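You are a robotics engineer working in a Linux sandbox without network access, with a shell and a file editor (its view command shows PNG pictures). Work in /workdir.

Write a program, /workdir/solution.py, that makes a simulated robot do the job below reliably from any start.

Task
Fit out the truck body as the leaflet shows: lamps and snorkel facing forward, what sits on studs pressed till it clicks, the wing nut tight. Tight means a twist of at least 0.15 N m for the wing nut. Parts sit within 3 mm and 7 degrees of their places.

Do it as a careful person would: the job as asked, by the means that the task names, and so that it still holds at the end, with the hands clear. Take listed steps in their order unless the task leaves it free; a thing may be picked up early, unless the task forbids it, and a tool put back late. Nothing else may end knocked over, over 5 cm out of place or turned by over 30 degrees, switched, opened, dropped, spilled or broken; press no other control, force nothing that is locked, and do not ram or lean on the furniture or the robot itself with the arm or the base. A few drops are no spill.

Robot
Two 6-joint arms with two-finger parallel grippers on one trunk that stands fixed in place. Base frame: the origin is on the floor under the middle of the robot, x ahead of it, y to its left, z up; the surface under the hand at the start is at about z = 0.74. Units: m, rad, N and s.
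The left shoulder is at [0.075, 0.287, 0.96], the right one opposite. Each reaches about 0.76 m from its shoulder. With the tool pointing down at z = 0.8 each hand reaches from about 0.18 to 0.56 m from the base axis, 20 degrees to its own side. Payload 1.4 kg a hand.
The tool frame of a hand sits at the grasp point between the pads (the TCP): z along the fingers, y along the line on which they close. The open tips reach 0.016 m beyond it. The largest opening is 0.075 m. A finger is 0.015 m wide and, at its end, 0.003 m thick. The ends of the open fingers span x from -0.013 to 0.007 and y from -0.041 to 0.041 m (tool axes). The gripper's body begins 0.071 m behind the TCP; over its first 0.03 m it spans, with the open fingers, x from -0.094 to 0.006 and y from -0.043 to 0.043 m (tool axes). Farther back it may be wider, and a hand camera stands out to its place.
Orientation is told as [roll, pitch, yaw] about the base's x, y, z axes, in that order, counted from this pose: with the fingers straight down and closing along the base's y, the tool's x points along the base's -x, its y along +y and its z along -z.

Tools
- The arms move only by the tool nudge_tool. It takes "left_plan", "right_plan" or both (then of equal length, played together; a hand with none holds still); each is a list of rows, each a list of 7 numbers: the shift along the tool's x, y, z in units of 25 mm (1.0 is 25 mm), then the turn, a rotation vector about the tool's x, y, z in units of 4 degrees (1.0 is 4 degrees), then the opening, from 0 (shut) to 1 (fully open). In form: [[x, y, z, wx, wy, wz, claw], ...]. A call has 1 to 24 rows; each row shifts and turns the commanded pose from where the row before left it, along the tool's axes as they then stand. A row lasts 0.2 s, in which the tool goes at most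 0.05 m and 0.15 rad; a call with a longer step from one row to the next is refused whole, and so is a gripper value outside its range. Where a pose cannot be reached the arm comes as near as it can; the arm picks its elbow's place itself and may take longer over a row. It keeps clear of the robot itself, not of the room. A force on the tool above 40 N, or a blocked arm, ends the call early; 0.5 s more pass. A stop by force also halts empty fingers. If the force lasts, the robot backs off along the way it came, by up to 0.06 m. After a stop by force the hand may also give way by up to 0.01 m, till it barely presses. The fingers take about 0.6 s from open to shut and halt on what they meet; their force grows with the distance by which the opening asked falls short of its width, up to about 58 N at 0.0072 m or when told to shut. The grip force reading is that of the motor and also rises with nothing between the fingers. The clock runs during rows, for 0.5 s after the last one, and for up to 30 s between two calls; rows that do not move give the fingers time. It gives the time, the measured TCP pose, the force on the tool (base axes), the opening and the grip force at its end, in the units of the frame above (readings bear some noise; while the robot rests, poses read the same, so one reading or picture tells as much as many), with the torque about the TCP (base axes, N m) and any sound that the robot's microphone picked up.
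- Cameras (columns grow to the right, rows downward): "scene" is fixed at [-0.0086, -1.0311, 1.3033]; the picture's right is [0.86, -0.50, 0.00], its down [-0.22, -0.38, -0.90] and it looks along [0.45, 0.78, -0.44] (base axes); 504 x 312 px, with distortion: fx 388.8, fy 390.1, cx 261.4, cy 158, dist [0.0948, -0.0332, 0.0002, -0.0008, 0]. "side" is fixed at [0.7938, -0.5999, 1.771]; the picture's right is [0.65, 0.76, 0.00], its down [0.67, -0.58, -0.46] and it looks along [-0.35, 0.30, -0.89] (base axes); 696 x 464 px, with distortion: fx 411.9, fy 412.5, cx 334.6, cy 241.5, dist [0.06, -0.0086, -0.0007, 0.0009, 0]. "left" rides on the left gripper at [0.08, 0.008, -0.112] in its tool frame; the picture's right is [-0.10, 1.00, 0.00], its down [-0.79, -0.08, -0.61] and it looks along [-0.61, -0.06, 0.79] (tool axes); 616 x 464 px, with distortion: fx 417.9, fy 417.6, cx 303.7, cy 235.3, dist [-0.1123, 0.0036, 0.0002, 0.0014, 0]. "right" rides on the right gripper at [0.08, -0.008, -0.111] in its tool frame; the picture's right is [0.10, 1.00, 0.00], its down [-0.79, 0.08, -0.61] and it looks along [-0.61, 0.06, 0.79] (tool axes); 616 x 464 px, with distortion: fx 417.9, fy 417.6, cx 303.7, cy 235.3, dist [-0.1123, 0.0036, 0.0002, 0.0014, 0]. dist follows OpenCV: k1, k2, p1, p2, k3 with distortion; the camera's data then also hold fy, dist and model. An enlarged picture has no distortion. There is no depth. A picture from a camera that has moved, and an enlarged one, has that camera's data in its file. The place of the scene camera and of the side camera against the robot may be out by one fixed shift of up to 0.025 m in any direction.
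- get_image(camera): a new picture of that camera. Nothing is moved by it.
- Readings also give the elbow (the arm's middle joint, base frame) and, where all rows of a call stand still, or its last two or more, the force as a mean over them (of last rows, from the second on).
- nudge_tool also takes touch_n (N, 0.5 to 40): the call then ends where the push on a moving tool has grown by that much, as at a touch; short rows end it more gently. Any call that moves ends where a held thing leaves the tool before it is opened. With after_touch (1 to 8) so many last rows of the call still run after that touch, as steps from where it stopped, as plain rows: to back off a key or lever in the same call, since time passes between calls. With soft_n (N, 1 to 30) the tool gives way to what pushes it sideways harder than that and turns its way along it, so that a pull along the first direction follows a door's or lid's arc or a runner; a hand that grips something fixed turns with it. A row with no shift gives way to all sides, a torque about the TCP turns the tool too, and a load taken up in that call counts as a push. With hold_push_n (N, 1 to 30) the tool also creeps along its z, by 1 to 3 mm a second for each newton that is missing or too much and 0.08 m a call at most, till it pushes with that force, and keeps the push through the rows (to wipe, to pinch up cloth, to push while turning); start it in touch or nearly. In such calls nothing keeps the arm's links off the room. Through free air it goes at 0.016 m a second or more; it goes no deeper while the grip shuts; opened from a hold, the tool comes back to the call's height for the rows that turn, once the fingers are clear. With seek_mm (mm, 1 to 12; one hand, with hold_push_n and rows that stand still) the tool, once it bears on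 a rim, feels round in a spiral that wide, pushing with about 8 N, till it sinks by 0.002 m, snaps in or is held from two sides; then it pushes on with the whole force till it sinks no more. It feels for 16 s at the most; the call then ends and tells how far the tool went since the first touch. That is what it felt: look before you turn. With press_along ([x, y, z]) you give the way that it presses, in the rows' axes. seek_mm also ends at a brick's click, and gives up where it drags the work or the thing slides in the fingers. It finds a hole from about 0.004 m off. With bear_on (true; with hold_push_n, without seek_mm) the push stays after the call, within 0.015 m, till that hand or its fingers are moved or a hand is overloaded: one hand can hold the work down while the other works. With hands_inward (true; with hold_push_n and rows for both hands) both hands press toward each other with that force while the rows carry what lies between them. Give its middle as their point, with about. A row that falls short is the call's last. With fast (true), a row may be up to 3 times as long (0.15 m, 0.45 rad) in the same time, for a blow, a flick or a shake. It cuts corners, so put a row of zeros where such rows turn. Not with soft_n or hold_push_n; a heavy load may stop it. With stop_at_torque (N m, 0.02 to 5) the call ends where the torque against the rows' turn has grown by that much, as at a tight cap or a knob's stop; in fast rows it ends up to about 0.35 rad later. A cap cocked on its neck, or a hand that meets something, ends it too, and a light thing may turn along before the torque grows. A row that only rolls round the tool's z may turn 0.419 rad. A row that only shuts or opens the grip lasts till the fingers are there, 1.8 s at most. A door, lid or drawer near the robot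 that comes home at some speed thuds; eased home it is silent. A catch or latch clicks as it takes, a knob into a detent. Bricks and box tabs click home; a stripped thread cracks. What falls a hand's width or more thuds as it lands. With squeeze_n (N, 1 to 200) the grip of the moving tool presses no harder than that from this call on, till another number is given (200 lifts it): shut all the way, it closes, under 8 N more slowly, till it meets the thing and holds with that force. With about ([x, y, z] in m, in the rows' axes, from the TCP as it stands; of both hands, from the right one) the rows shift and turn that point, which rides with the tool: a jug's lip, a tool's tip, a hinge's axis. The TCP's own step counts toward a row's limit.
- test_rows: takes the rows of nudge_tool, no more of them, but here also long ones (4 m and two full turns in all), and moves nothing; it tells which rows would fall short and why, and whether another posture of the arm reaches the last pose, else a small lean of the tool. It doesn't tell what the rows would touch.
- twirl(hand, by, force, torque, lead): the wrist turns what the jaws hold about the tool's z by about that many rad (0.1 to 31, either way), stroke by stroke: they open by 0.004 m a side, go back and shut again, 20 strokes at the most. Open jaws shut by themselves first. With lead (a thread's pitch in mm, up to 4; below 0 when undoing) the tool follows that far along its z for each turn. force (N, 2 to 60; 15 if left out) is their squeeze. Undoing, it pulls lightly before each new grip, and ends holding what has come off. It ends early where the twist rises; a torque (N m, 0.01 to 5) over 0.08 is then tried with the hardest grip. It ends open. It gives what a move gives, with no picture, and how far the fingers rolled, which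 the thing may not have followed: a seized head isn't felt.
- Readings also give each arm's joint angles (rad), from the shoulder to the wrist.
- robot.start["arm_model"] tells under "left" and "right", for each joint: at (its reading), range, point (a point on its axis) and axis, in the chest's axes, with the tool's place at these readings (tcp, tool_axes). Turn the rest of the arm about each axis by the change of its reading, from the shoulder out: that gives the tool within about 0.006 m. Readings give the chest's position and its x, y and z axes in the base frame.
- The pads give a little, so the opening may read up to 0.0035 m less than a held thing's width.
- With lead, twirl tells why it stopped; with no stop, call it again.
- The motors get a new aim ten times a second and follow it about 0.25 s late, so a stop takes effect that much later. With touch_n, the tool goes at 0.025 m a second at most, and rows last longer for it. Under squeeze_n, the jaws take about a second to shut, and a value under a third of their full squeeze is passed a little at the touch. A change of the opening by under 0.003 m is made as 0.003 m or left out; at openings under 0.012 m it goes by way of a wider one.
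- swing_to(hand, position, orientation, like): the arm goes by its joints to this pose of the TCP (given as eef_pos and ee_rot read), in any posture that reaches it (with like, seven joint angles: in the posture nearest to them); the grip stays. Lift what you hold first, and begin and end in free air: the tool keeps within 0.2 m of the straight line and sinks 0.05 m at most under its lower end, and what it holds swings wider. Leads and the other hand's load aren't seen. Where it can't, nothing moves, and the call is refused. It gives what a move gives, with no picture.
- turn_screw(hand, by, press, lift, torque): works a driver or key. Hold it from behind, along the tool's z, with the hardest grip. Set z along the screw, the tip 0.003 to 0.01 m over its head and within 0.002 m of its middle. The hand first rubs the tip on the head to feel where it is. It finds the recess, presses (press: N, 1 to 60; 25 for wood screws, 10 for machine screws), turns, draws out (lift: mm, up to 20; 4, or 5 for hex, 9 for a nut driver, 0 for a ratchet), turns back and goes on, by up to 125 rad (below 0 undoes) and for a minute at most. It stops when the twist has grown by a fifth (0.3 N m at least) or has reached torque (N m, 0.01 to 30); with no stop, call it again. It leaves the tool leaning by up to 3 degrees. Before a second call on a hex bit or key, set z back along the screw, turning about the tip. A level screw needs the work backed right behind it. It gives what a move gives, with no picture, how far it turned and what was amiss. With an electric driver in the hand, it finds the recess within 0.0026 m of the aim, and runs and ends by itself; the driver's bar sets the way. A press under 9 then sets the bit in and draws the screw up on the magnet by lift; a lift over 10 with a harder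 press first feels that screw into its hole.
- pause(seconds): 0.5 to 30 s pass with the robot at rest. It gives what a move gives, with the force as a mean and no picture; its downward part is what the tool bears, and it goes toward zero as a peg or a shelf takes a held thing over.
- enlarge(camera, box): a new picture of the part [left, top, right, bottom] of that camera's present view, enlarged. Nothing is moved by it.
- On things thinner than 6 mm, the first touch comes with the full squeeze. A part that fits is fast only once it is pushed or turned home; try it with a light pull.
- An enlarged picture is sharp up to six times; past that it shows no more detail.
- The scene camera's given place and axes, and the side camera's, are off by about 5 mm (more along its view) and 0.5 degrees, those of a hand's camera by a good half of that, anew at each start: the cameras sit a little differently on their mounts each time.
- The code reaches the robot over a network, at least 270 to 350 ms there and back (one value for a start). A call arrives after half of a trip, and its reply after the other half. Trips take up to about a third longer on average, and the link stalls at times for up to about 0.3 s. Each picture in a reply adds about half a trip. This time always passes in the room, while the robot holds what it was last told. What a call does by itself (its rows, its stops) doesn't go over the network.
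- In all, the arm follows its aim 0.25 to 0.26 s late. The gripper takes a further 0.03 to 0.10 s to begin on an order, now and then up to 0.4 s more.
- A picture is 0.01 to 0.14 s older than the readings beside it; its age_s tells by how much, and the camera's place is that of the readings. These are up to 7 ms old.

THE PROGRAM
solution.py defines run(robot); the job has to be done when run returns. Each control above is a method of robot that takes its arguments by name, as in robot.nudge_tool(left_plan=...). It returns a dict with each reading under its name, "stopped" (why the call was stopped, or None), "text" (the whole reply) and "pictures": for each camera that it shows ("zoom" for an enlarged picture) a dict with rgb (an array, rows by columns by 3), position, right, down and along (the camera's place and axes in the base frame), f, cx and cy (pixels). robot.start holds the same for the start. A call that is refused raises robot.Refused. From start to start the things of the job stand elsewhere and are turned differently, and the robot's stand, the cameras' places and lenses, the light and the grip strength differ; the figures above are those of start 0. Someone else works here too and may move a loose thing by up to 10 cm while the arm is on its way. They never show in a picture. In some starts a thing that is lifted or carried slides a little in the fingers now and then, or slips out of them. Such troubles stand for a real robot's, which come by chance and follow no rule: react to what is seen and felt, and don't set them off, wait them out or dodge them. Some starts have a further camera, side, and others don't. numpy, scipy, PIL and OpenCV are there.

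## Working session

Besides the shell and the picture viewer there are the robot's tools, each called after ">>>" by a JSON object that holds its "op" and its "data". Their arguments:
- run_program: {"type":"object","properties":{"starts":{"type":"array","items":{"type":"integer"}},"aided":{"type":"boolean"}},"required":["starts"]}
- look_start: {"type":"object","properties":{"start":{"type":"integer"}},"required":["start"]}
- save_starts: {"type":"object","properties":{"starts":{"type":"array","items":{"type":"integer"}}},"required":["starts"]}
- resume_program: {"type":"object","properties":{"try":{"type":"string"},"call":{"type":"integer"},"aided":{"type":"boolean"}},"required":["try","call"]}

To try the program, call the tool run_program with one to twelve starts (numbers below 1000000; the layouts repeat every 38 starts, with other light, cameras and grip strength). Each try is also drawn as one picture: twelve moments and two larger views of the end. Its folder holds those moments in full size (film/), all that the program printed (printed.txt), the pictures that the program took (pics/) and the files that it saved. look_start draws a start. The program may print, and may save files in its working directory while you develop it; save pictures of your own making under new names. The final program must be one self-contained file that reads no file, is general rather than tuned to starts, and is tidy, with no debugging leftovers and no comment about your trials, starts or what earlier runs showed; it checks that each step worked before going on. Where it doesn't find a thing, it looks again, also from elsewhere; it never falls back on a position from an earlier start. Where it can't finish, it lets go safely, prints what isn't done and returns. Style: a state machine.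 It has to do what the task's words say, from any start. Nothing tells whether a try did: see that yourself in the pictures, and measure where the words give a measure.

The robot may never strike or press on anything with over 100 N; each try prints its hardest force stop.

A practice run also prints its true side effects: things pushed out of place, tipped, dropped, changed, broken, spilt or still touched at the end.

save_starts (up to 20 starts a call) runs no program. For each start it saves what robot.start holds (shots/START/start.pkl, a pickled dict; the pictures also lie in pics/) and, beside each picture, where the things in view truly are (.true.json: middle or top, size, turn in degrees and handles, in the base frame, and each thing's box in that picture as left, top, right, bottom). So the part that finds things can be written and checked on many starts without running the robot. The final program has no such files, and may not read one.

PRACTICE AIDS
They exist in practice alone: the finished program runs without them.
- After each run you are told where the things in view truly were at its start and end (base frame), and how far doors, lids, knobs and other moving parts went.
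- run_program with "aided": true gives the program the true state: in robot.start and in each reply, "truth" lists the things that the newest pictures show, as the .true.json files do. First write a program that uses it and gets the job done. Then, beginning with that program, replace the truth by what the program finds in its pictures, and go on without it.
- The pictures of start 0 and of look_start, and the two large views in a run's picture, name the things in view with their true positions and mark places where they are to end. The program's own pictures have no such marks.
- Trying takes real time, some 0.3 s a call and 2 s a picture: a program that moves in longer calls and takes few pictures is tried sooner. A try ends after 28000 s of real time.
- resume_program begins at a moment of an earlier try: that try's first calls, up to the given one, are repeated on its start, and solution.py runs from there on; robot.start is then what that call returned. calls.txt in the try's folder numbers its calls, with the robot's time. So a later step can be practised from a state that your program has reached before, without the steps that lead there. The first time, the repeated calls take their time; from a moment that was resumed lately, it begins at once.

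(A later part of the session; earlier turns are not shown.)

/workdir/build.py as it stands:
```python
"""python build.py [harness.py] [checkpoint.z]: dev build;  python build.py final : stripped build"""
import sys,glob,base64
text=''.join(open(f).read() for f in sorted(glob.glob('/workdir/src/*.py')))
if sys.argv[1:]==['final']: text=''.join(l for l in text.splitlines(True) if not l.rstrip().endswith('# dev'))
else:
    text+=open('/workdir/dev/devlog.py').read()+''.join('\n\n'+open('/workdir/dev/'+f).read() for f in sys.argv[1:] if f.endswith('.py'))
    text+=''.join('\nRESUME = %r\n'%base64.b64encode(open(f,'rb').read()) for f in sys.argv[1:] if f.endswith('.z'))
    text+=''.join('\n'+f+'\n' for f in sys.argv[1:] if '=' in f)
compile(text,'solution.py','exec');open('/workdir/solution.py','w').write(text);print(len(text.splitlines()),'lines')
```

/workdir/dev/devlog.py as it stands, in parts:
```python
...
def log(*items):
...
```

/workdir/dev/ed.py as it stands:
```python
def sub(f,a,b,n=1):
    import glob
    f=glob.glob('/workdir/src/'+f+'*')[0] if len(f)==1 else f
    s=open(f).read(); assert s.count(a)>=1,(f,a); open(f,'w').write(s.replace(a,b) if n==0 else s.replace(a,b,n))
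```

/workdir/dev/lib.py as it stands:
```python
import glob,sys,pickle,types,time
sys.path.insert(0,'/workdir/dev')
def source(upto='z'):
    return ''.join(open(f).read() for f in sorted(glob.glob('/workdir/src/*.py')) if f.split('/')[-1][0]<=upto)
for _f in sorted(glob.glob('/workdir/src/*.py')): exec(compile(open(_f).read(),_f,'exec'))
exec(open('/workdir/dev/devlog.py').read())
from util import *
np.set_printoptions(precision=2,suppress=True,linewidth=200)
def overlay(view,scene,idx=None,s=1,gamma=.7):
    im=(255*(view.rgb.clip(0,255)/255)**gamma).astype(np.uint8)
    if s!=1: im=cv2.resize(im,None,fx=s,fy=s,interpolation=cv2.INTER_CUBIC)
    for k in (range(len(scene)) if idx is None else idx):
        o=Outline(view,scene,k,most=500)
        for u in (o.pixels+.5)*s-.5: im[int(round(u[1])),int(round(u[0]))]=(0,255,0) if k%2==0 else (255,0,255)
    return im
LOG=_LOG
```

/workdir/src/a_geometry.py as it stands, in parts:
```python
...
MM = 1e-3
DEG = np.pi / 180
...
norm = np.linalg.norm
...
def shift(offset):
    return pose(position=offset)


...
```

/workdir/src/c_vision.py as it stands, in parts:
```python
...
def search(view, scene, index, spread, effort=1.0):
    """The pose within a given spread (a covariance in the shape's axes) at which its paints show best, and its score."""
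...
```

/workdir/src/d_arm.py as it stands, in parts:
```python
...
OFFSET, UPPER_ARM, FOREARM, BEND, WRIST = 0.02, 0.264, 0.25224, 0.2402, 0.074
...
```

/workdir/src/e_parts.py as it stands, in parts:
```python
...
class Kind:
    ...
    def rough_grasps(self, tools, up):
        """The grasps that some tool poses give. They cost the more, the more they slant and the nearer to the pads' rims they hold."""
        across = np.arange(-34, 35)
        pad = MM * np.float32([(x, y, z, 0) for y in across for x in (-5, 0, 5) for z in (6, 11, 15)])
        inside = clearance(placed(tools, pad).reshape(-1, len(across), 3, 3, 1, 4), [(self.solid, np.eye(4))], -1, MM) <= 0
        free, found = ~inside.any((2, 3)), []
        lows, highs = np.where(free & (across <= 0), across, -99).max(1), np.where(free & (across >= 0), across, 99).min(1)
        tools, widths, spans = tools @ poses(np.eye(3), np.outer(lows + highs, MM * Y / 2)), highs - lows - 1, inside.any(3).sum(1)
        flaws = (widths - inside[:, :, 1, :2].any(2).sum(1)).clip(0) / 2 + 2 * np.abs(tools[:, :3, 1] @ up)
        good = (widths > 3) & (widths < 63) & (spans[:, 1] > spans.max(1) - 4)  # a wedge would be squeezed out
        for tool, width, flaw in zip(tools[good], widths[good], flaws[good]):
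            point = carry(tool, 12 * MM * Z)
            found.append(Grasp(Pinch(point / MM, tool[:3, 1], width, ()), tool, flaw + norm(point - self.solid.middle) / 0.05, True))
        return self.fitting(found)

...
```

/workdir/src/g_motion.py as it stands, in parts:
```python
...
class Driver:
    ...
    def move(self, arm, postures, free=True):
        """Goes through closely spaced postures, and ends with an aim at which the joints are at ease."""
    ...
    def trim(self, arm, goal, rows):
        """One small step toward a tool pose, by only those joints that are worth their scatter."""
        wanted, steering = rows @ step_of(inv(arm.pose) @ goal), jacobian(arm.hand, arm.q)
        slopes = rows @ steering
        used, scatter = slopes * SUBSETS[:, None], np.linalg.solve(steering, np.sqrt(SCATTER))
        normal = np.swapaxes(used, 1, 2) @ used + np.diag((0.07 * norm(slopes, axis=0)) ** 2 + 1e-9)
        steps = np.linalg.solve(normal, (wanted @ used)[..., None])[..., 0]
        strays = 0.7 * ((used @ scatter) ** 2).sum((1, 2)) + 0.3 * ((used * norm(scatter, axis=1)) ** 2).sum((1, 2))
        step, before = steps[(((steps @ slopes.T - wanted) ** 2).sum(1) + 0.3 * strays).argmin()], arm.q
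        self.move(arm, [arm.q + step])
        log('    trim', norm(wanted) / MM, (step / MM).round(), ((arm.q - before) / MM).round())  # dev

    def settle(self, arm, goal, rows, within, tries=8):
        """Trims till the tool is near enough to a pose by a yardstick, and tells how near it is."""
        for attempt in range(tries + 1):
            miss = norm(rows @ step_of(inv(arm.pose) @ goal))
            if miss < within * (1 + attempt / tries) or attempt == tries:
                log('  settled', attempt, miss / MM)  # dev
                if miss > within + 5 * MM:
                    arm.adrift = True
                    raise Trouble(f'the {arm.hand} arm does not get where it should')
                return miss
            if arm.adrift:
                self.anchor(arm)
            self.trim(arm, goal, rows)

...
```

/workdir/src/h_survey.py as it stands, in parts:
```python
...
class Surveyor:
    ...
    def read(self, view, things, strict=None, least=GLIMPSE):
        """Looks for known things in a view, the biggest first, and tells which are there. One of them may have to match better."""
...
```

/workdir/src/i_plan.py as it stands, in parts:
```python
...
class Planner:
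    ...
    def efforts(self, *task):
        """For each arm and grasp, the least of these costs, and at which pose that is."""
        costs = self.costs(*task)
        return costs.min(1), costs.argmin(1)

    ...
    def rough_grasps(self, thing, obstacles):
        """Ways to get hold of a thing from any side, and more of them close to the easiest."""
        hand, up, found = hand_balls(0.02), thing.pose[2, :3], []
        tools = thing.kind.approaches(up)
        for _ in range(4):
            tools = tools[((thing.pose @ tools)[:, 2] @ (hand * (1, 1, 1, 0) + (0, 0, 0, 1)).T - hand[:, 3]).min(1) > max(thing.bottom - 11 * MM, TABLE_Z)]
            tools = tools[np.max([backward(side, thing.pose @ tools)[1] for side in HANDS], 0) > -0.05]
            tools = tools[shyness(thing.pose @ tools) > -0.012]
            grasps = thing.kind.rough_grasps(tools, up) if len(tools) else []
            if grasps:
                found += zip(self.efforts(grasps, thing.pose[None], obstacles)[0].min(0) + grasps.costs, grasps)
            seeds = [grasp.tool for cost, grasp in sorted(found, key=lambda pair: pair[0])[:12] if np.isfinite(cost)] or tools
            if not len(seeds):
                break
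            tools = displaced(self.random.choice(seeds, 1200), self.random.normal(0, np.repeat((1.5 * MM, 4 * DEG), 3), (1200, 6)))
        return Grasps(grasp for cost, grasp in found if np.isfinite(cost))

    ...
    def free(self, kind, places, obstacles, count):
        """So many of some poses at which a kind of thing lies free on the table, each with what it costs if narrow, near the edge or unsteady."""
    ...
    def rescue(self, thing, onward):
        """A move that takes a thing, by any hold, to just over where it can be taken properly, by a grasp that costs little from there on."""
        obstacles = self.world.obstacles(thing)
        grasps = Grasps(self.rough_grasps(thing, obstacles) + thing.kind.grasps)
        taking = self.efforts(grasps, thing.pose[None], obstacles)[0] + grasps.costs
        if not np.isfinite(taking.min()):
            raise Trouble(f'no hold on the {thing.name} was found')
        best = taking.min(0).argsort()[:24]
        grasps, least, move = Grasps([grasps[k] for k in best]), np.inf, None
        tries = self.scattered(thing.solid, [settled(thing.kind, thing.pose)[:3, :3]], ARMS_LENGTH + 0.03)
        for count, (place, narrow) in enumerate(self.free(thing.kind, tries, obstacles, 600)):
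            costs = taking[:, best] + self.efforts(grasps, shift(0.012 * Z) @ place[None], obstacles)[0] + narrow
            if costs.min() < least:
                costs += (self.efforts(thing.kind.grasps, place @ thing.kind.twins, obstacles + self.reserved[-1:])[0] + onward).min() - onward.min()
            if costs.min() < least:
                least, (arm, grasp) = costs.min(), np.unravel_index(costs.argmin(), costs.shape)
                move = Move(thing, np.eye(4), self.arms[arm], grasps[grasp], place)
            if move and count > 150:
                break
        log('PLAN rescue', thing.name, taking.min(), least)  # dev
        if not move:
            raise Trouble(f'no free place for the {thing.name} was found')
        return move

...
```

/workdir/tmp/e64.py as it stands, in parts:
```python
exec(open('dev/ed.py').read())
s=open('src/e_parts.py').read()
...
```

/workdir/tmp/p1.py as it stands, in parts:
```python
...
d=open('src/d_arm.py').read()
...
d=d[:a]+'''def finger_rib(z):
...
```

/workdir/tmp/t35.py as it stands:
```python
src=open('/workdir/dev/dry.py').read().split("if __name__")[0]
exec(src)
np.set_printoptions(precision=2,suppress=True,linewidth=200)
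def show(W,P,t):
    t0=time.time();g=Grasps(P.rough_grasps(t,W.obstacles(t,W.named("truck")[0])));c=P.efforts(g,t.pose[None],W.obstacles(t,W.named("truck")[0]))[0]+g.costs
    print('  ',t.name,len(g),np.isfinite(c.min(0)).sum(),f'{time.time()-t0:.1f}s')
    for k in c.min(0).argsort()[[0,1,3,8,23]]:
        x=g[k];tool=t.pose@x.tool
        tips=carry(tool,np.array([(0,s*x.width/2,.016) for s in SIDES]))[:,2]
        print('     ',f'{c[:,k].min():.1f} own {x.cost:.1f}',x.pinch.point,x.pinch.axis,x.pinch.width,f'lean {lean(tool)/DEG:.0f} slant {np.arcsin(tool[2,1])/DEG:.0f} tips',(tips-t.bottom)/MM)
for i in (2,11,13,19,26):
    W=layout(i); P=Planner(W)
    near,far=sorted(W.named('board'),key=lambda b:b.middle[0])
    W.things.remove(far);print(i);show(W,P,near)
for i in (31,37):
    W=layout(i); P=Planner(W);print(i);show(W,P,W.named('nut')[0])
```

```bash
cd /workdir; cat > tmp/e65.py <<'E'
exec(open('dev/ed.py').read())
sub('e', """        flaws = (widths - inside[:, :, 1, :2].any(2).sum(1)).clip(0) / 2 + 2 * np.abs(tools[:, :3, 1] @ up)
""", """        flaws = (widths - inside[:, :, 1, :2].any(2).sum(1)).clip(0) * (0.4 + 3 / widths.clip(1)) + 2 * np.abs(tools[:, :3, 1] @ up)
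""")
sub('i', "[:12] if np.isfinite(cost)]", "[:25] if np.isfinite(cost)]")
sub('i', "self.random.normal(0, np.repeat((1.5 * MM, 4 * DEG), 3), (1200, 6)))", "self.random.normal(0, np.outer(np.linspace(0.3, 2, 1500), np.repeat((1.5 * MM, 4 * DEG), 3))))")
sub('i', "self.random.choice(seeds, 1200)", "self.random.choice(seeds, 1500)")
E
python tmp/e65.py;python build.py FAILS=14 WALL=85; OMP_NUM_THREADS=1 python tmp/t35.py | grep -A2 -E "^   [bn]" | grep -v "^--"; for r in 057_start102:1460.9 057_start61:2054.8 057_start66:119.2 057_start66:2078.9 057_start88:1431.6 058_start103:1278.5 058_start70:947.2; do echo "== $r"; awk -v t=${r#*:} '$1==t && $2=="TAKE"{p=1} p&&/TAKE|trim|settled|TROUBLE|adrift/{print} p&&/TROUBLE/{exit}' runs/${r%:*}/log.txt | cut -c1-130; done
```

```text
3371 lines
   board 1669 1669 1.6s
      2.0 own 1.8 [41.3   0.2   2.92] [-0.29  0.93 -0.24] 31 lean 29 slant -14 tips [-4.3   3.12]
      2.0 own 1.7 [42.57  0.26  2.4 ] [-0.31  0.93 -0.19] 31 lean 28 slant -11 tips [-4.14  1.84]
   board 565 565 1.7s
      4.8 own 2.7 [43.59 -1.24  1.98] [-0.19 -0.9   0.4 ] 28 lean 24 slant 24 tips [ 3.94 -7.31]
      4.9 own 2.7 [43.76 -1.22  2.  ] [-0.18 -0.9   0.4 ] 28 lean 24 slant 24 tips [ 3.96 -7.29]
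   board 1195 1195 2.3s
      2.3 own 1.4 [43.79  0.09  3.09] [-0.2   0.95 -0.24] 29 lean 27 slant -14 tips [-3.97  3.02]
      2.3 own 1.3 [43.52  0.14  2.94] [-0.19  0.95 -0.23] 29 lean 28 slant -13 tips [-3.98  2.76]
   board 712 712 1.9s
      3.0 own 1.4 [44.42  0.08  2.87] [-0.19  0.95 -0.24] 29 lean 27 slant -14 tips [-4.22  2.82]
      3.2 own 1.8 [42.74  0.17  2.78] [-0.28  0.93 -0.24] 31 lean 27 slant -14 tips [-4.51  2.93]
   board 911 911 2.2s
      2.8 own 1.6 [-47.42  -0.58   2.28] [-0.01  0.95 -0.32] 27 lean 19 slant -19 tips [-5.81  2.77]
      2.9 own 1.4 [-46.31   0.06   3.18] [ 0.06  0.96 -0.26] 28 lean 27 slant -15 tips [-3.97  3.22]
   nut 336 336 0.4s
      3.6 own 2.0 [-4.49 -0.87  5.79] [ 0.09 -0.7  -0.71] 15 lean 48 slant -2 tips [8.72 9.13]
      3.7 own 2.5 [-4.35 -0.93  6.39] [ 0.08 -0.7  -0.71] 15 lean 49 slant -1 tips [8.67 8.89]
   nut 41 41 0.2s
      3.4 own 1.8 [-3.91  3.32  5.81] [ 0.31  0.47 -0.83] 15 lean 50 slant -14 tips [ 6.68 10.21]
      3.6 own 2.2 [-4.26  3.32  6.08] [ 0.21  0.5  -0.84] 15 lean 48 slant -8 tips [7.66 9.7 ]
== 057_start102:1460.9
1460.9 TAKE winch right (0, 0, 18) [0 1 0] lean 14.56 q [0.93 1.24 0.70 0.92 1.68 0.46]
1491.6     trim 4.90 [-5 -6 -3 8 4 0] [-0 -1 -1 3 5 0]
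1493.2     trim 4.02 [-4 -5 -3 5 -0 0] [-3 -1 -7 11 -1 -0]
1494.9     trim 2.23 [0 0 0 0 16 29] [1 0 -14 6 12 27]
1496.7     trim 3.76 [0 6 0 0 0 -27] [-0 15 -5 -0 -1 -25]
1498.3     trim 3.03 [0 -5 -2 8 0 0] [1 1 24 -1 0 0]
1498.3   settled 5 11.50
1498.3 TROUBLE fetch the right arm does not get where it should
== 057_start61:2054.8
2054.8 TAKE snorkel right [-0.27 1.79 5.14] [-0.94 0.02 0.33] lean 24.00 q [0.37 1.24 0.85 0.95 1.18 1.69]
2079.1     trim 7.89 [0 -9 -9 2 1 7] [1 -34 21 -4 2 7]
2080.8     trim 5.86 [12 0 0 -12 47 22] [16 2 23 -24 47 20]
2082.4     trim 8.49 [-20 0 0 -17 -60 -14] [-18 1 22 -26 -56 -10]
2084.1     trim 7.90 [0 -9 -11 3 11 0] [3 -19 15 1 8 2]
2085.7     trim 5.92 [-5 0 0 -23 -8 0] [-1 2 22 -29 -5 2]
2085.7   settled 5 9.15
2085.7 TROUBLE fetch the right arm does not get where it should
== 057_start66:119.2
 119.2 TAKE board right (0, 0, 5) [0 1 0] lean 7.62 q [0.86 0.98 1.20 0.84 1.57 -0.28]
 143.4     trim 3.41 [0 -4 0 0 -15 5] [1 -0 -1 0 -12 0]
 143.4   settled 1 1.55
 148.3     trim 8.67 [0 15 2 -28 -9 -4] [-0 0 -0 0 -3 -0]
 149.9     trim 8.54 [0 15 2 -28 -6 -4] [0 0 -0 -0 -0 0]
 151.7     trim 8.45 [0 15 1 -27 -6 -4] [-2 0 -0 -0 -0 0]
 153.3     trim 8.41 [0 15 2 -27 -8 -4] [0 -0 1 -1 -0 -0]
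 154.9     trim 8.30 [0 15 2 -26 -8 -4] [-0 1 -0 -1 -0 -0]
 154.9   settled 5 7.97
 154.9 TROUBLE fetch the right arm does not get where it should
== 057_start66:2078.9
2078.9 TAKE case right (0, 0, 21) [0 1 0] lean 7.52 q [-0.17 1.20 0.83 1.12 1.74 -1.69]
2100.2     trim 2.18 [8 0 0 0 19 -7] [7 -1 7 0 17 -3]
2102.0     trim 3.11 [7 0 0 -10 20 11] [5 0 21 -21 17 8]
2103.6     trim 7.05 [-5 -15 0 0 -19 -23] [-7 -30 2 -2 -22 -24]
2105.2     trim 6.52 [-5 11 0 0 -10 4] [-3 1 32 -3 -7 5]
2106.8     trim 7.69 [11 0 0 -29 29 13] [9 -0 23 -41 26 12]
2106.8   settled 5 7.53
2106.8 TROUBLE fetch the right arm does not get where it should
== 057_start88:1431.6
1431.6 TAKE snorkel right (0, 0, 42) [0.00 1 0] lean 7.95 q [1.07 1.09 0.90 1.02 1.60 0.35]
1463.4     trim 2.47 [-8 0 0 0 -6 23] [-5 -1 5 1 -6 23]
1465.1     trim 3.92 [0 -2 -4 -4 10 -18] [2 -33 13 -16 16 -14]
1466.8     trim 10.64 [0 21 0 0 -2 1] [-1 19 14 -0 -3 3]
1468.5     trim 4.27 [0 -1 -6 -7 0 0] [1 -18 1 -10 1 -0]
1470.1     trim 6.49 [0 11 4 -6 0 -5] [1 2 37 -15 0 -10]
1470.1   settled 5 7.05
1470.1 TROUBLE fetch the right arm does not get where it should
== 058_start103:1278.5
1278.5 TAKE lamp right (0, 0, 18.6) [1 0 0] lean 15.00 q [0.83 1.16 0.86 0.88 1.43 -0.51]
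1298.8     trim 4.19 [4 -4 -3 -1 -2 0] [3 -5 -0 -5 -2 -0]
1298.8   settled 1 0.53
1304.0     trim 2.35 [0 0 0 0 -15 -21] [-1 -1 0 1 -11 -19]
1305.7     trim 1.53 [0 3 0 -6 0 17] [-0 4 11 -14 -0 17]
1307.3     trim 3.24 [0 -6 0 0 0 0] [-1 -0 -6 0 1 0]
1309.0     trim 1.65 [0 -3 -1 4 0 4] [0 -0 -32 24 -0 3]
1310.7     trim 7.76 [0 9 8 -1 0 -2] [-0 25 2 -0 -1 -5]
1310.7   settled 5 6.58
1310.7 TROUBLE fetch the right arm does not get where it should
== 058_start70:947.2
 947.2 TAKE lamp left (2.5, 0, 18.6) [0 1 0] lean 7.63 q [-0.81 1.16 0.86 1.00 1.69 0.92]
 979.2     trim 1.62 [0 0 0 0 9 27] [1 2 -14 7 12 30]
 980.9     trim 3.52 [0 6 0 0 -3 -22] [-0 4 2 1 -6 -16]
 980.9   settled 2 0.92
 986.2     trim 2.68 [0 -4 -1 7 8 -1] [0 -12 -0 3 9 -1]
 987.9     trim 4.99 [0 9 0 0 0 -18] [0 1 17 -7 -1 -19]
 989.7     trim 1.80 [-4 0 0 0 -5 39] [-4 1 14 -4 -5 34]
 991.4     trim 5.77 [0 -5 -7 -4 -5 -15] [1 -2 -30 -2 -2 -17]
 993.1     trim 6.60 [0 5 7 9 0 6] [1 24 3 23 1 2]
 993.1   settled 5 10.67
 993.1 TROUBLE fetch the left arm does not get where it should
```

```bash
cd /workdir; cat > tmp/t38.py <<'E'
import glob,re,numpy as np
np.set_printoptions(precision=2,suppress=True,linewidth=200)
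R=[]
for f in sorted(glob.glob('runs/05[7-8]_*/log.txt')):
    seq=[];q3=1.5
    for l in open(f):
        m=re.search(r'(TAKE|FIT) .* q \[(.*)\]',l)
        if m: q3=float(m[2].split()[2])
        if ' PUT ' in l or 'POKE' in l or 'SCREW' in l: q3=np.nan
        m=re.match(r'\s*([\d.]+)\s+trim ([\d.]+) \[(.*)\] \[(.*)\]',l)
        if m: seq.append((float(m[2]),np.array(m[3].split(),float),np.array(m[4].split(),float)))
        m=re.match(r'\s*([\d.]+)\s+settled (\d+) ([\d.]+)',l)
        if m:
            for k,(miss,a,b) in enumerate(seq):
                nxt=seq[k+1][0] if k+1<len(seq) else float(m[3])
                d2=seq[k+1][2]-seq[k+1][1] if k+1<len(seq) else np.full(6,np.nan)
                R.append((q3,k,miss,nxt,*(b-a),*d2))
            seq=[]
R=np.array(R);print(len(R))
for lo,hi in ((0,.8),(.8,.95),(.95,1.15),(1.15,1.4),(1.4,3)):
    r=R[(R[:,0]>=lo)&(R[:,0]<hi)]
    print(lo,hi,len(r),'next miss',np.percentile(r[:,3],(25,50,75,90,97)),'dev rms',np.sqrt((r[:,4:10]**2).mean(0)),'>14:',(np.abs(r[:,4:10]).max(1)>14).mean().round(2),'by k',np.array([np.median(r[r[:,1]==k,3]) for k in range(5)]))
    b=r[(np.abs(r[:,6])>12)&np.isfinite(r[:,12])];print('     J3 persists',len(b),(np.sign(b[:,6])*b[:,12]).mean().round(1),'next-next', )
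E
python tmp/t38.py
```

```text
3320
0 0.8 123 next miss [1.4  1.88 3.   4.57 8.19] dev rms [ 1.48  4.24 10.33  6.06  2.66  2.91] >14: 0.1 by k [1.86 2.02 1.77 2.28 1.72]
     J3 persists 17 6.7 next-next
0.8 0.95 348 next miss [1.15 1.73 3.26 5.62 8.22] dev rms [1.45 4.79 9.37 5.74 2.79 2.55] >14: 0.13 by k [1.71 1.58 2.04 2.26 2.55]
     J3 persists 42 10.1 next-next
0.95 1.15 401 next miss [0.99 1.51 2.49 3.53 5.1 ] dev rms [1.46 3.59 5.63 4.43 2.6  2.51] >14: 0.05 by k [1.5  1.35 1.51 1.83 2.42]
     J3 persists 17 4.0 next-next
1.15 1.4 431 next miss [0.88 1.43 2.11 2.89 8.31] dev rms [1.76 4.45 4.42 5.62 2.73 2.55] >14: 0.05 by k [1.28 1.44 1.68 1.68 1.77]
     J3 persists 10 5.2 next-next
1.4 3 1657 next miss [0.75 1.15 1.76 2.61 4.19] dev rms [1.84 4.32 2.47 4.73 3.33 2.77] >14: 0.02 by k [1.1  1.08 1.23 1.52 1.66]
     J3 persists 4 3.8 next-next
```

```bash
cd /workdir; grep -n "^BEND\|BEND =" src/*.py; cat > tmp/e66.py <<'E'
exec(open('dev/ed.py').read())
sub('g', """        self.move(arm, [arm.q + step])
""", """        self.move(arm, [arm.q + step])
        arm.adrift |= np.abs(arm.q - before - step).max() > 0.014
""")
sub('g', """        for attempt in range(tries + 1):
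            miss = norm(rows @""", """        within *= np.clip(0.85 / (arm.q[2] - BEND), 1, 1.8)  # a stretched arm is unsteady
        for attempt in range(tries + 1):
            miss = norm(rows @""")
E
python tmp/e66.py; awk '$1>560 && $1<900' runs/058_start67/log.txt | grep -E "TROUBLE|PLAN|TAKE|FIT|hover|in hand|PUT|BERTH|landed|ENTERED" | cut -c1-170; echo; awk '$1>980 && $1<1200' runs/058_start75/log.txt | grep -E "TROUBLE|PLAN|TAKE|FIT|POKE|LEFT|press|ENTERED|landed" | cut -c1-170
```

```text
 591.2   in hand [0.78 0.08 -0.13 0.61 -0.36 -0.39] [0.31 0.33 0.31 0.19 0.21 0.21]
 591.2 PUT rack [0.58 -0.53 0.74] lean 26.53
 605.5   landed -3.23 [-0.81 2.88 -2.26 0.74 -0.18 -0.19]
 610.7 PLAN rack direct 1.37 best 1.37 further 0.00 take 0.20 final 0.05 1
 610.7 TAKE rack right (0, 76.8, 29.3) [0 1 0] lean 15.05 q [-0.51 1.09 0.97 0.85 1.76 0.70]
 635.4   in hand [-0.24 -0.60 -0.33 0.13 0.04 -0.42] [0.38 0.23 0.34 0.21 0.22 0.23]
 635.4 FIT rack right lean 15.04 q [0.17 0.70 1.08 1.31 1.32 -1.48]
 651.6   hover 5.07 [2.66 0.65 14.68 7.29 0.56 -0.69] [0.66 0.40 0.57 0.21 0.22 0.27]
 651.6 TROUBLE fit the right arm cannot reach that far
 657.9 PUT rack [0.58 -0.53 0.74] lean 17.04
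 682.5   landed 0.31 [-2.18 -1.06 1.02 -0.26 -0.08 0.01]
 687.9 BERTH [0.42 -0.24] [0.42 -0.24] []
 687.9 PLAN rack direct 2.70 best 2.70 further 0.00 take 0.21 final 0.05 169
 687.9 TAKE rack right (22, 76.8, 29.3) [0 1 0] lean 7.55 q [-0.51 1.16 0.83 1.02 1.68 0.71]
 719.0   in hand [-0.26 -0.50 0.30 0.48 -0.12 -0.36] [0.35 0.24 0.34 0.20 0.21 0.22]
 719.0 FIT rack right lean 7.40 q [0.17 0.70 1.08 1.33 1.45 -1.48]
 736.4   hover 6.11 [1.31 2.44 19.26 8.27 4.94 -1.21] [0.54 0.39 0.61 0.21 0.21 0.24]
 736.4 TROUBLE fit the right arm cannot reach that far
 742.2 PUT rack [0.58 -0.53 0.74] lean 9.44
 761.7   landed -0.34 [0.41 0.27 0.93 -0.15 -0.46 0.08]
 767.1 BERTH [0.42 -0.24] [0.42 -0.24] []
 767.1 PLAN rack direct 3.63 best 3.63 further 0.00 take 0.22 final 0.05 135
 767.1 TAKE rack right (0, 76.8, 29.3) [0 1 0] lean 14.96 q [-0.51 1.12 0.91 0.88 1.76 0.70]
 796.9   in hand [-0.60 -0.51 -0.12 -0.11 0.11 -0.42] [0.38 0.23 0.34 0.21 0.21 0.23]
 796.9 FIT rack right lean 15.12 q [0.17 0.69 1.10 1.30 1.32 -1.48]
 812.3   hover 7.66 [3.15 5.88 24.48 7.88 3.24 -0.77] [0.58 0.38 0.64 0.21 0.21 0.25]
 812.3 TROUBLE fit the right arm cannot reach that far
 812.3 PUT rack [0.58 -0.53 0.74] lean 14.14
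 838.8   landed -1.26 [0.19 2.30 -0.12 0.28 -0.36 -0.16]
 844.1 BERTH [0.42 -0.24] [0.42 -0.24] []
 844.1 PLAN rack direct 4.68 best 4.42 further 3.38 take 0.22 final 0.05 147
 844.1 TAKE rack right (0, 76.8, 29.3) [0 0.91 -0.42] lean 26.11 q [-0.65 0.97 1.29 0.49 1.32 0.66]
 869.1   in hand [-0.48 -0.02 0.30 1.19 -0.41 -0.41] [0.30 0.32 0.31 0.18 0.21 0.21]
 869.1 PUT rack [0.60 -0.60 0.74] lean 27.08
 880.5   landed -6.70 [2.03 4.01 -4.74 1.41 -0.40 0.11]
 885.9 PLAN rack direct 1.69 best 1.69 further 0.00 take 0.23 final 0.05 1
 885.9 TAKE rack right (0, 76.8, 29.3) [0 1 0] lean 14.95 q [-0.41 1.16 0.92 0.94 1.84 -1.91]

 990.4   landed [-1.19 -0.84 6.83 -0.59 -0.72 -0.20] F [-1.70 -2.70 3.80]
 997.2 ENTERED rack 0
1003.2 LEFT rack True False [0.36 0.54 6.74 -3.19 3.86 -1.83] TRUE [0.9, -2.2, 1.0] c [0.384, -0.115, 0.912] yaw -92.0 tilt 5 z [0.887, 0.936]
1003.2 POKE rack right lean 5.01
1020.3   press 24.00 F [-2 -0.50 23.90] clicks 0
1022.0   press 32.40 F [0.50 0 31.80] clicks 0
1027.5 LEFT rack True False [-0.27 1.08 6.48 -3.06 3.51 -1.88] TRUE [1.2, -1.8, 0.7] c [0.384, -0.115, 0.912] yaw -92.0 tilt 4 z [0.888, 0.936]
1027.5 POKE rack right lean 4.68
1052.7   press 24.00 F [-2.10 -0.80 25.20] clicks 0
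1054.4   press 32.40 F [-3.30 -1 30.10] clicks 0
1059.8 LEFT rack True False [-1.27 0.65 6.45 -3.00 3.59 -1.77] TRUE [1.4, -1.8, 0.4] c [0.384, -0.115, 0.912] yaw -92.0 tilt 5 z [0.887, 0.936]
1059.8 POKE rack right lean 4.72
1082.0   press 24.00 F [-1.50 -1.10 25.40] clicks 0
1083.7   press 32.40 F [-2 -0.40 30.80] clicks 0
1089.1 LEFT rack True False [-0.58 0.90 6.28 -2.11 2.44 -1.73] TRUE [1.4, -1.2, 0.5] c [0.384, -0.115, 0.912] yaw -92.0 tilt 3 z [0.89, 0.933]
1089.1 POKE rack right lean 3.27
1109.6   press 24.00 F [-3.70 -1.10 24.20] clicks 0
1111.3   press 32.40 F [-1.50 -0.20 30.50] clicks 0
1116.6 TROUBLE check the rack did not click
1116.6 PLAN rack direct 0.15 best 0.15 further 0.00 take 0.07 final 0.06 1
1116.6 TAKE rack right (0, -76.8, 29.3) [0 1 0] lean 3.16 q [0.74 0.26 1.71 1.14 1.53 -0.83]
1145.5 FIT rack right lean 0.51 q [0.78 0.26 1.76 1.09 1.58 -0.82]
1163.0   landed [-0.87 -1.98 2.34 -0.66 -0.86 0.03] F [-0.40 -0.70 2.10]
1163.0 ENTERED rack 0
1168.5 LEFT rack True False [-0.07 -0.47 1.16 0.18 0.09 -0.09] TRUE [0.2, -1.6, 0.9] c [0.382, -0.115, 0.907] yaw -91.0 tilt 0 z [0.891, 0.923]
1168.5 POKE rack right lean 0.25
1185.9   press 24.00 F [-1.50 -0.20 24.80] clicks 1
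1191.4 LEFT rack True True [0.61 -0.71 1.44 0.00 -0.22 -0.07] TRUE [1.9, -0.7, -0.5] c [0.383, -0.115, 0.906] yaw -91.0 tilt 0 z [0.89, 0.922]
1191.4 PLAN lamp direct 2.92 best 2.92 further 0.00 take 0.04 final 0.12 211
1191.4 TAKE lamp right (2.5, 0, 18.6) [0 1 0] lean 45.08 q [-0.86 0.94 1.42 0.84 0.83 -1.73]
```

```bash
cd /workdir; python build.py FAILS=16 WALL=85; export OMP_NUM_THREADS=1; (FAILS=6 python dev/dry.py 1 11 37 > tmp/d1.txt 2>&1 &); FAILS=6 python dev/dry.py 1 2 19 > tmp/d2.txt 2>&1; sleep 25; cat tmp/d1.txt tmp/d2.txt; grep -h "rescue" tmp/dry{11,2,19,37}_1.txt; python -m pyflakes solution.py 2>/dev/null | head; rm -rf tmp/src_059; cp -r src tmp/src_059
```

```text
3373 lines
11 OK  17 79s t2400 puts 16  fuel can 99 [ 0.54 -0.14]->[ 0.42 -0.2 ] tow*2 rescue:board hit:truck*2 rescue:fuel can stroke180/6
37 OK  17 61s t2580 puts 20 P nut 99 [ 0.53 -0.11]->[ 0.38 -0.12] tow*2 rescue:lamp hit:bull bar lax11*2 rescue:nut stroke180/6
2 OK  17 83s t2626 puts 20  board 99 [ 0.41 -0.04]->[0.4 0.2] tow*2 rescue:board*2 stroke180/6
19 OK  17 63s t2341 puts 17  case 99 [ 0.41 -0.05]->[0.4  0.12] rescue:board rescue:case tow*2 arms stroke180/6
1016.4 PLAN rescue board 3.55 4.53
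1831.8 PLAN rescue fuel can 0.57 0.81
1063.1 PLAN rescue board 2.02 3.15
1194.5 PLAN rescue board 1.25 2.89
 196.7 PLAN rescue board 5.10 7.03
 336.3 PLAN rescue case 1.82 2.20
 696.6 PLAN rescue lamp 2.39 7.34
2246.4 PLAN rescue nut 6.75 19.27
```

```bash
cd /workdir; grep -B3 -A1 "HIT\|ARMS" tmp/dry{11,37,19}_1.txt | cut -c1-190
```

```text
tmp/dry11_1.txt-1052.3   shut 27.00 of 27.00 0 [-0.00 0.00 -0.00 0.00 0.00 0.00]
tmp/dry11_1.txt-1054.6   in hand [0.00 -0.00 0.00 -0.00 -0.00 -0.00] [100 101 100 30.09 30.09 30.07]
tmp/dry11_1.txt-1054.6 PUT board [0.44 -0.55 0.74] lean 23.39
tmp/dry11_1.txt:1085.6 HIT right truck -6.00 40.00
tmp/dry11_1.txt-1087.3   landed 0.00 [0.00 0.00 0.00 0.00 -0.00 0.00]
tmp/dry11_1.txt:1088.8 HIT right truck -2.86 1000.00
tmp/dry11_1.txt-1092.5 PLAN board direct 1.34 best 1.34 further 0.00 take 0.61 final 0.48 1
--
tmp/dry37_1.txt- 732.6   in hand [0.00 -0.00 0.00 -0.00 -0.00 -0.00] [101 101 100 30.08 30.09 30.07]
tmp/dry37_1.txt- 732.6 PUT lamp [0.58 -0.42 0.75] lean 50.03
tmp/dry37_1.txt- 758.1   landed 0.00 [0.00 -0.00 -0.00 -0.00 -0.00 -0.00]
tmp/dry37_1.txt: 759.6 HIT right bull bar -1.02 1000.00
tmp/dry37_1.txt- 763.3 PLAN rack direct 4.58 best 3.71 further 1.83 take 0.70 final 0.06 185
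--
tmp/dry19_1.txt- 596.9 PLAN rack direct 1.22 best 1.22 further 0.00 take 0.05 final 0.06 1
tmp/dry19_1.txt- 596.9 TAKE rack left (0, -76.8, 29.3) [0 0.91 0.42] lean 25.00 q [-1.03 1.10 1.02 0.61 1.63 1.71]
tmp/dry19_1.txt- 633.4   shut 5.60 of 5.60 0 [0.00 0.00 -0.00 0.00 -0.00 0.00]
tmp/dry19_1.txt: 633.4 ARMS -20.86
tmp/dry19_1.txt- 636.7   in hand [-0.00 -0.00 0.00 -0.00 0.00 -0.00] [101 101 14.17 3.86 3.02 30.21]
```

```bash
cd /workdir; cat > tmp/e67.py <<'E'
exec(open('dev/ed.py').read())
sub('i', """        for count, (place, narrow) in enumerate(self.free(thing.kind, tries, obstacles, 600)):
            costs = taking[:, best] + self.efforts(grasps, shift(0.012 * Z) @ place[None], obstacles)[0] + narrow
""", """        rise = shift(0.012 * Z)  # the fingertips may meet the table before the thing does
        for count, (place, narrow) in enumerate(self.free(thing.kind, tries, obstacles, 600)):
            costs = taking[:, best] + self.efforts(grasps, rise @ place[None], obstacles + [(solid, rise @ at) for solid, at in obstacles])[0] + narrow
""")
E
python tmp/e67.py; python build.py FAILS=16 WALL=85; rm -rf tmp/src_059; cp -r src tmp/src_059
```

```text
3374 lines
```

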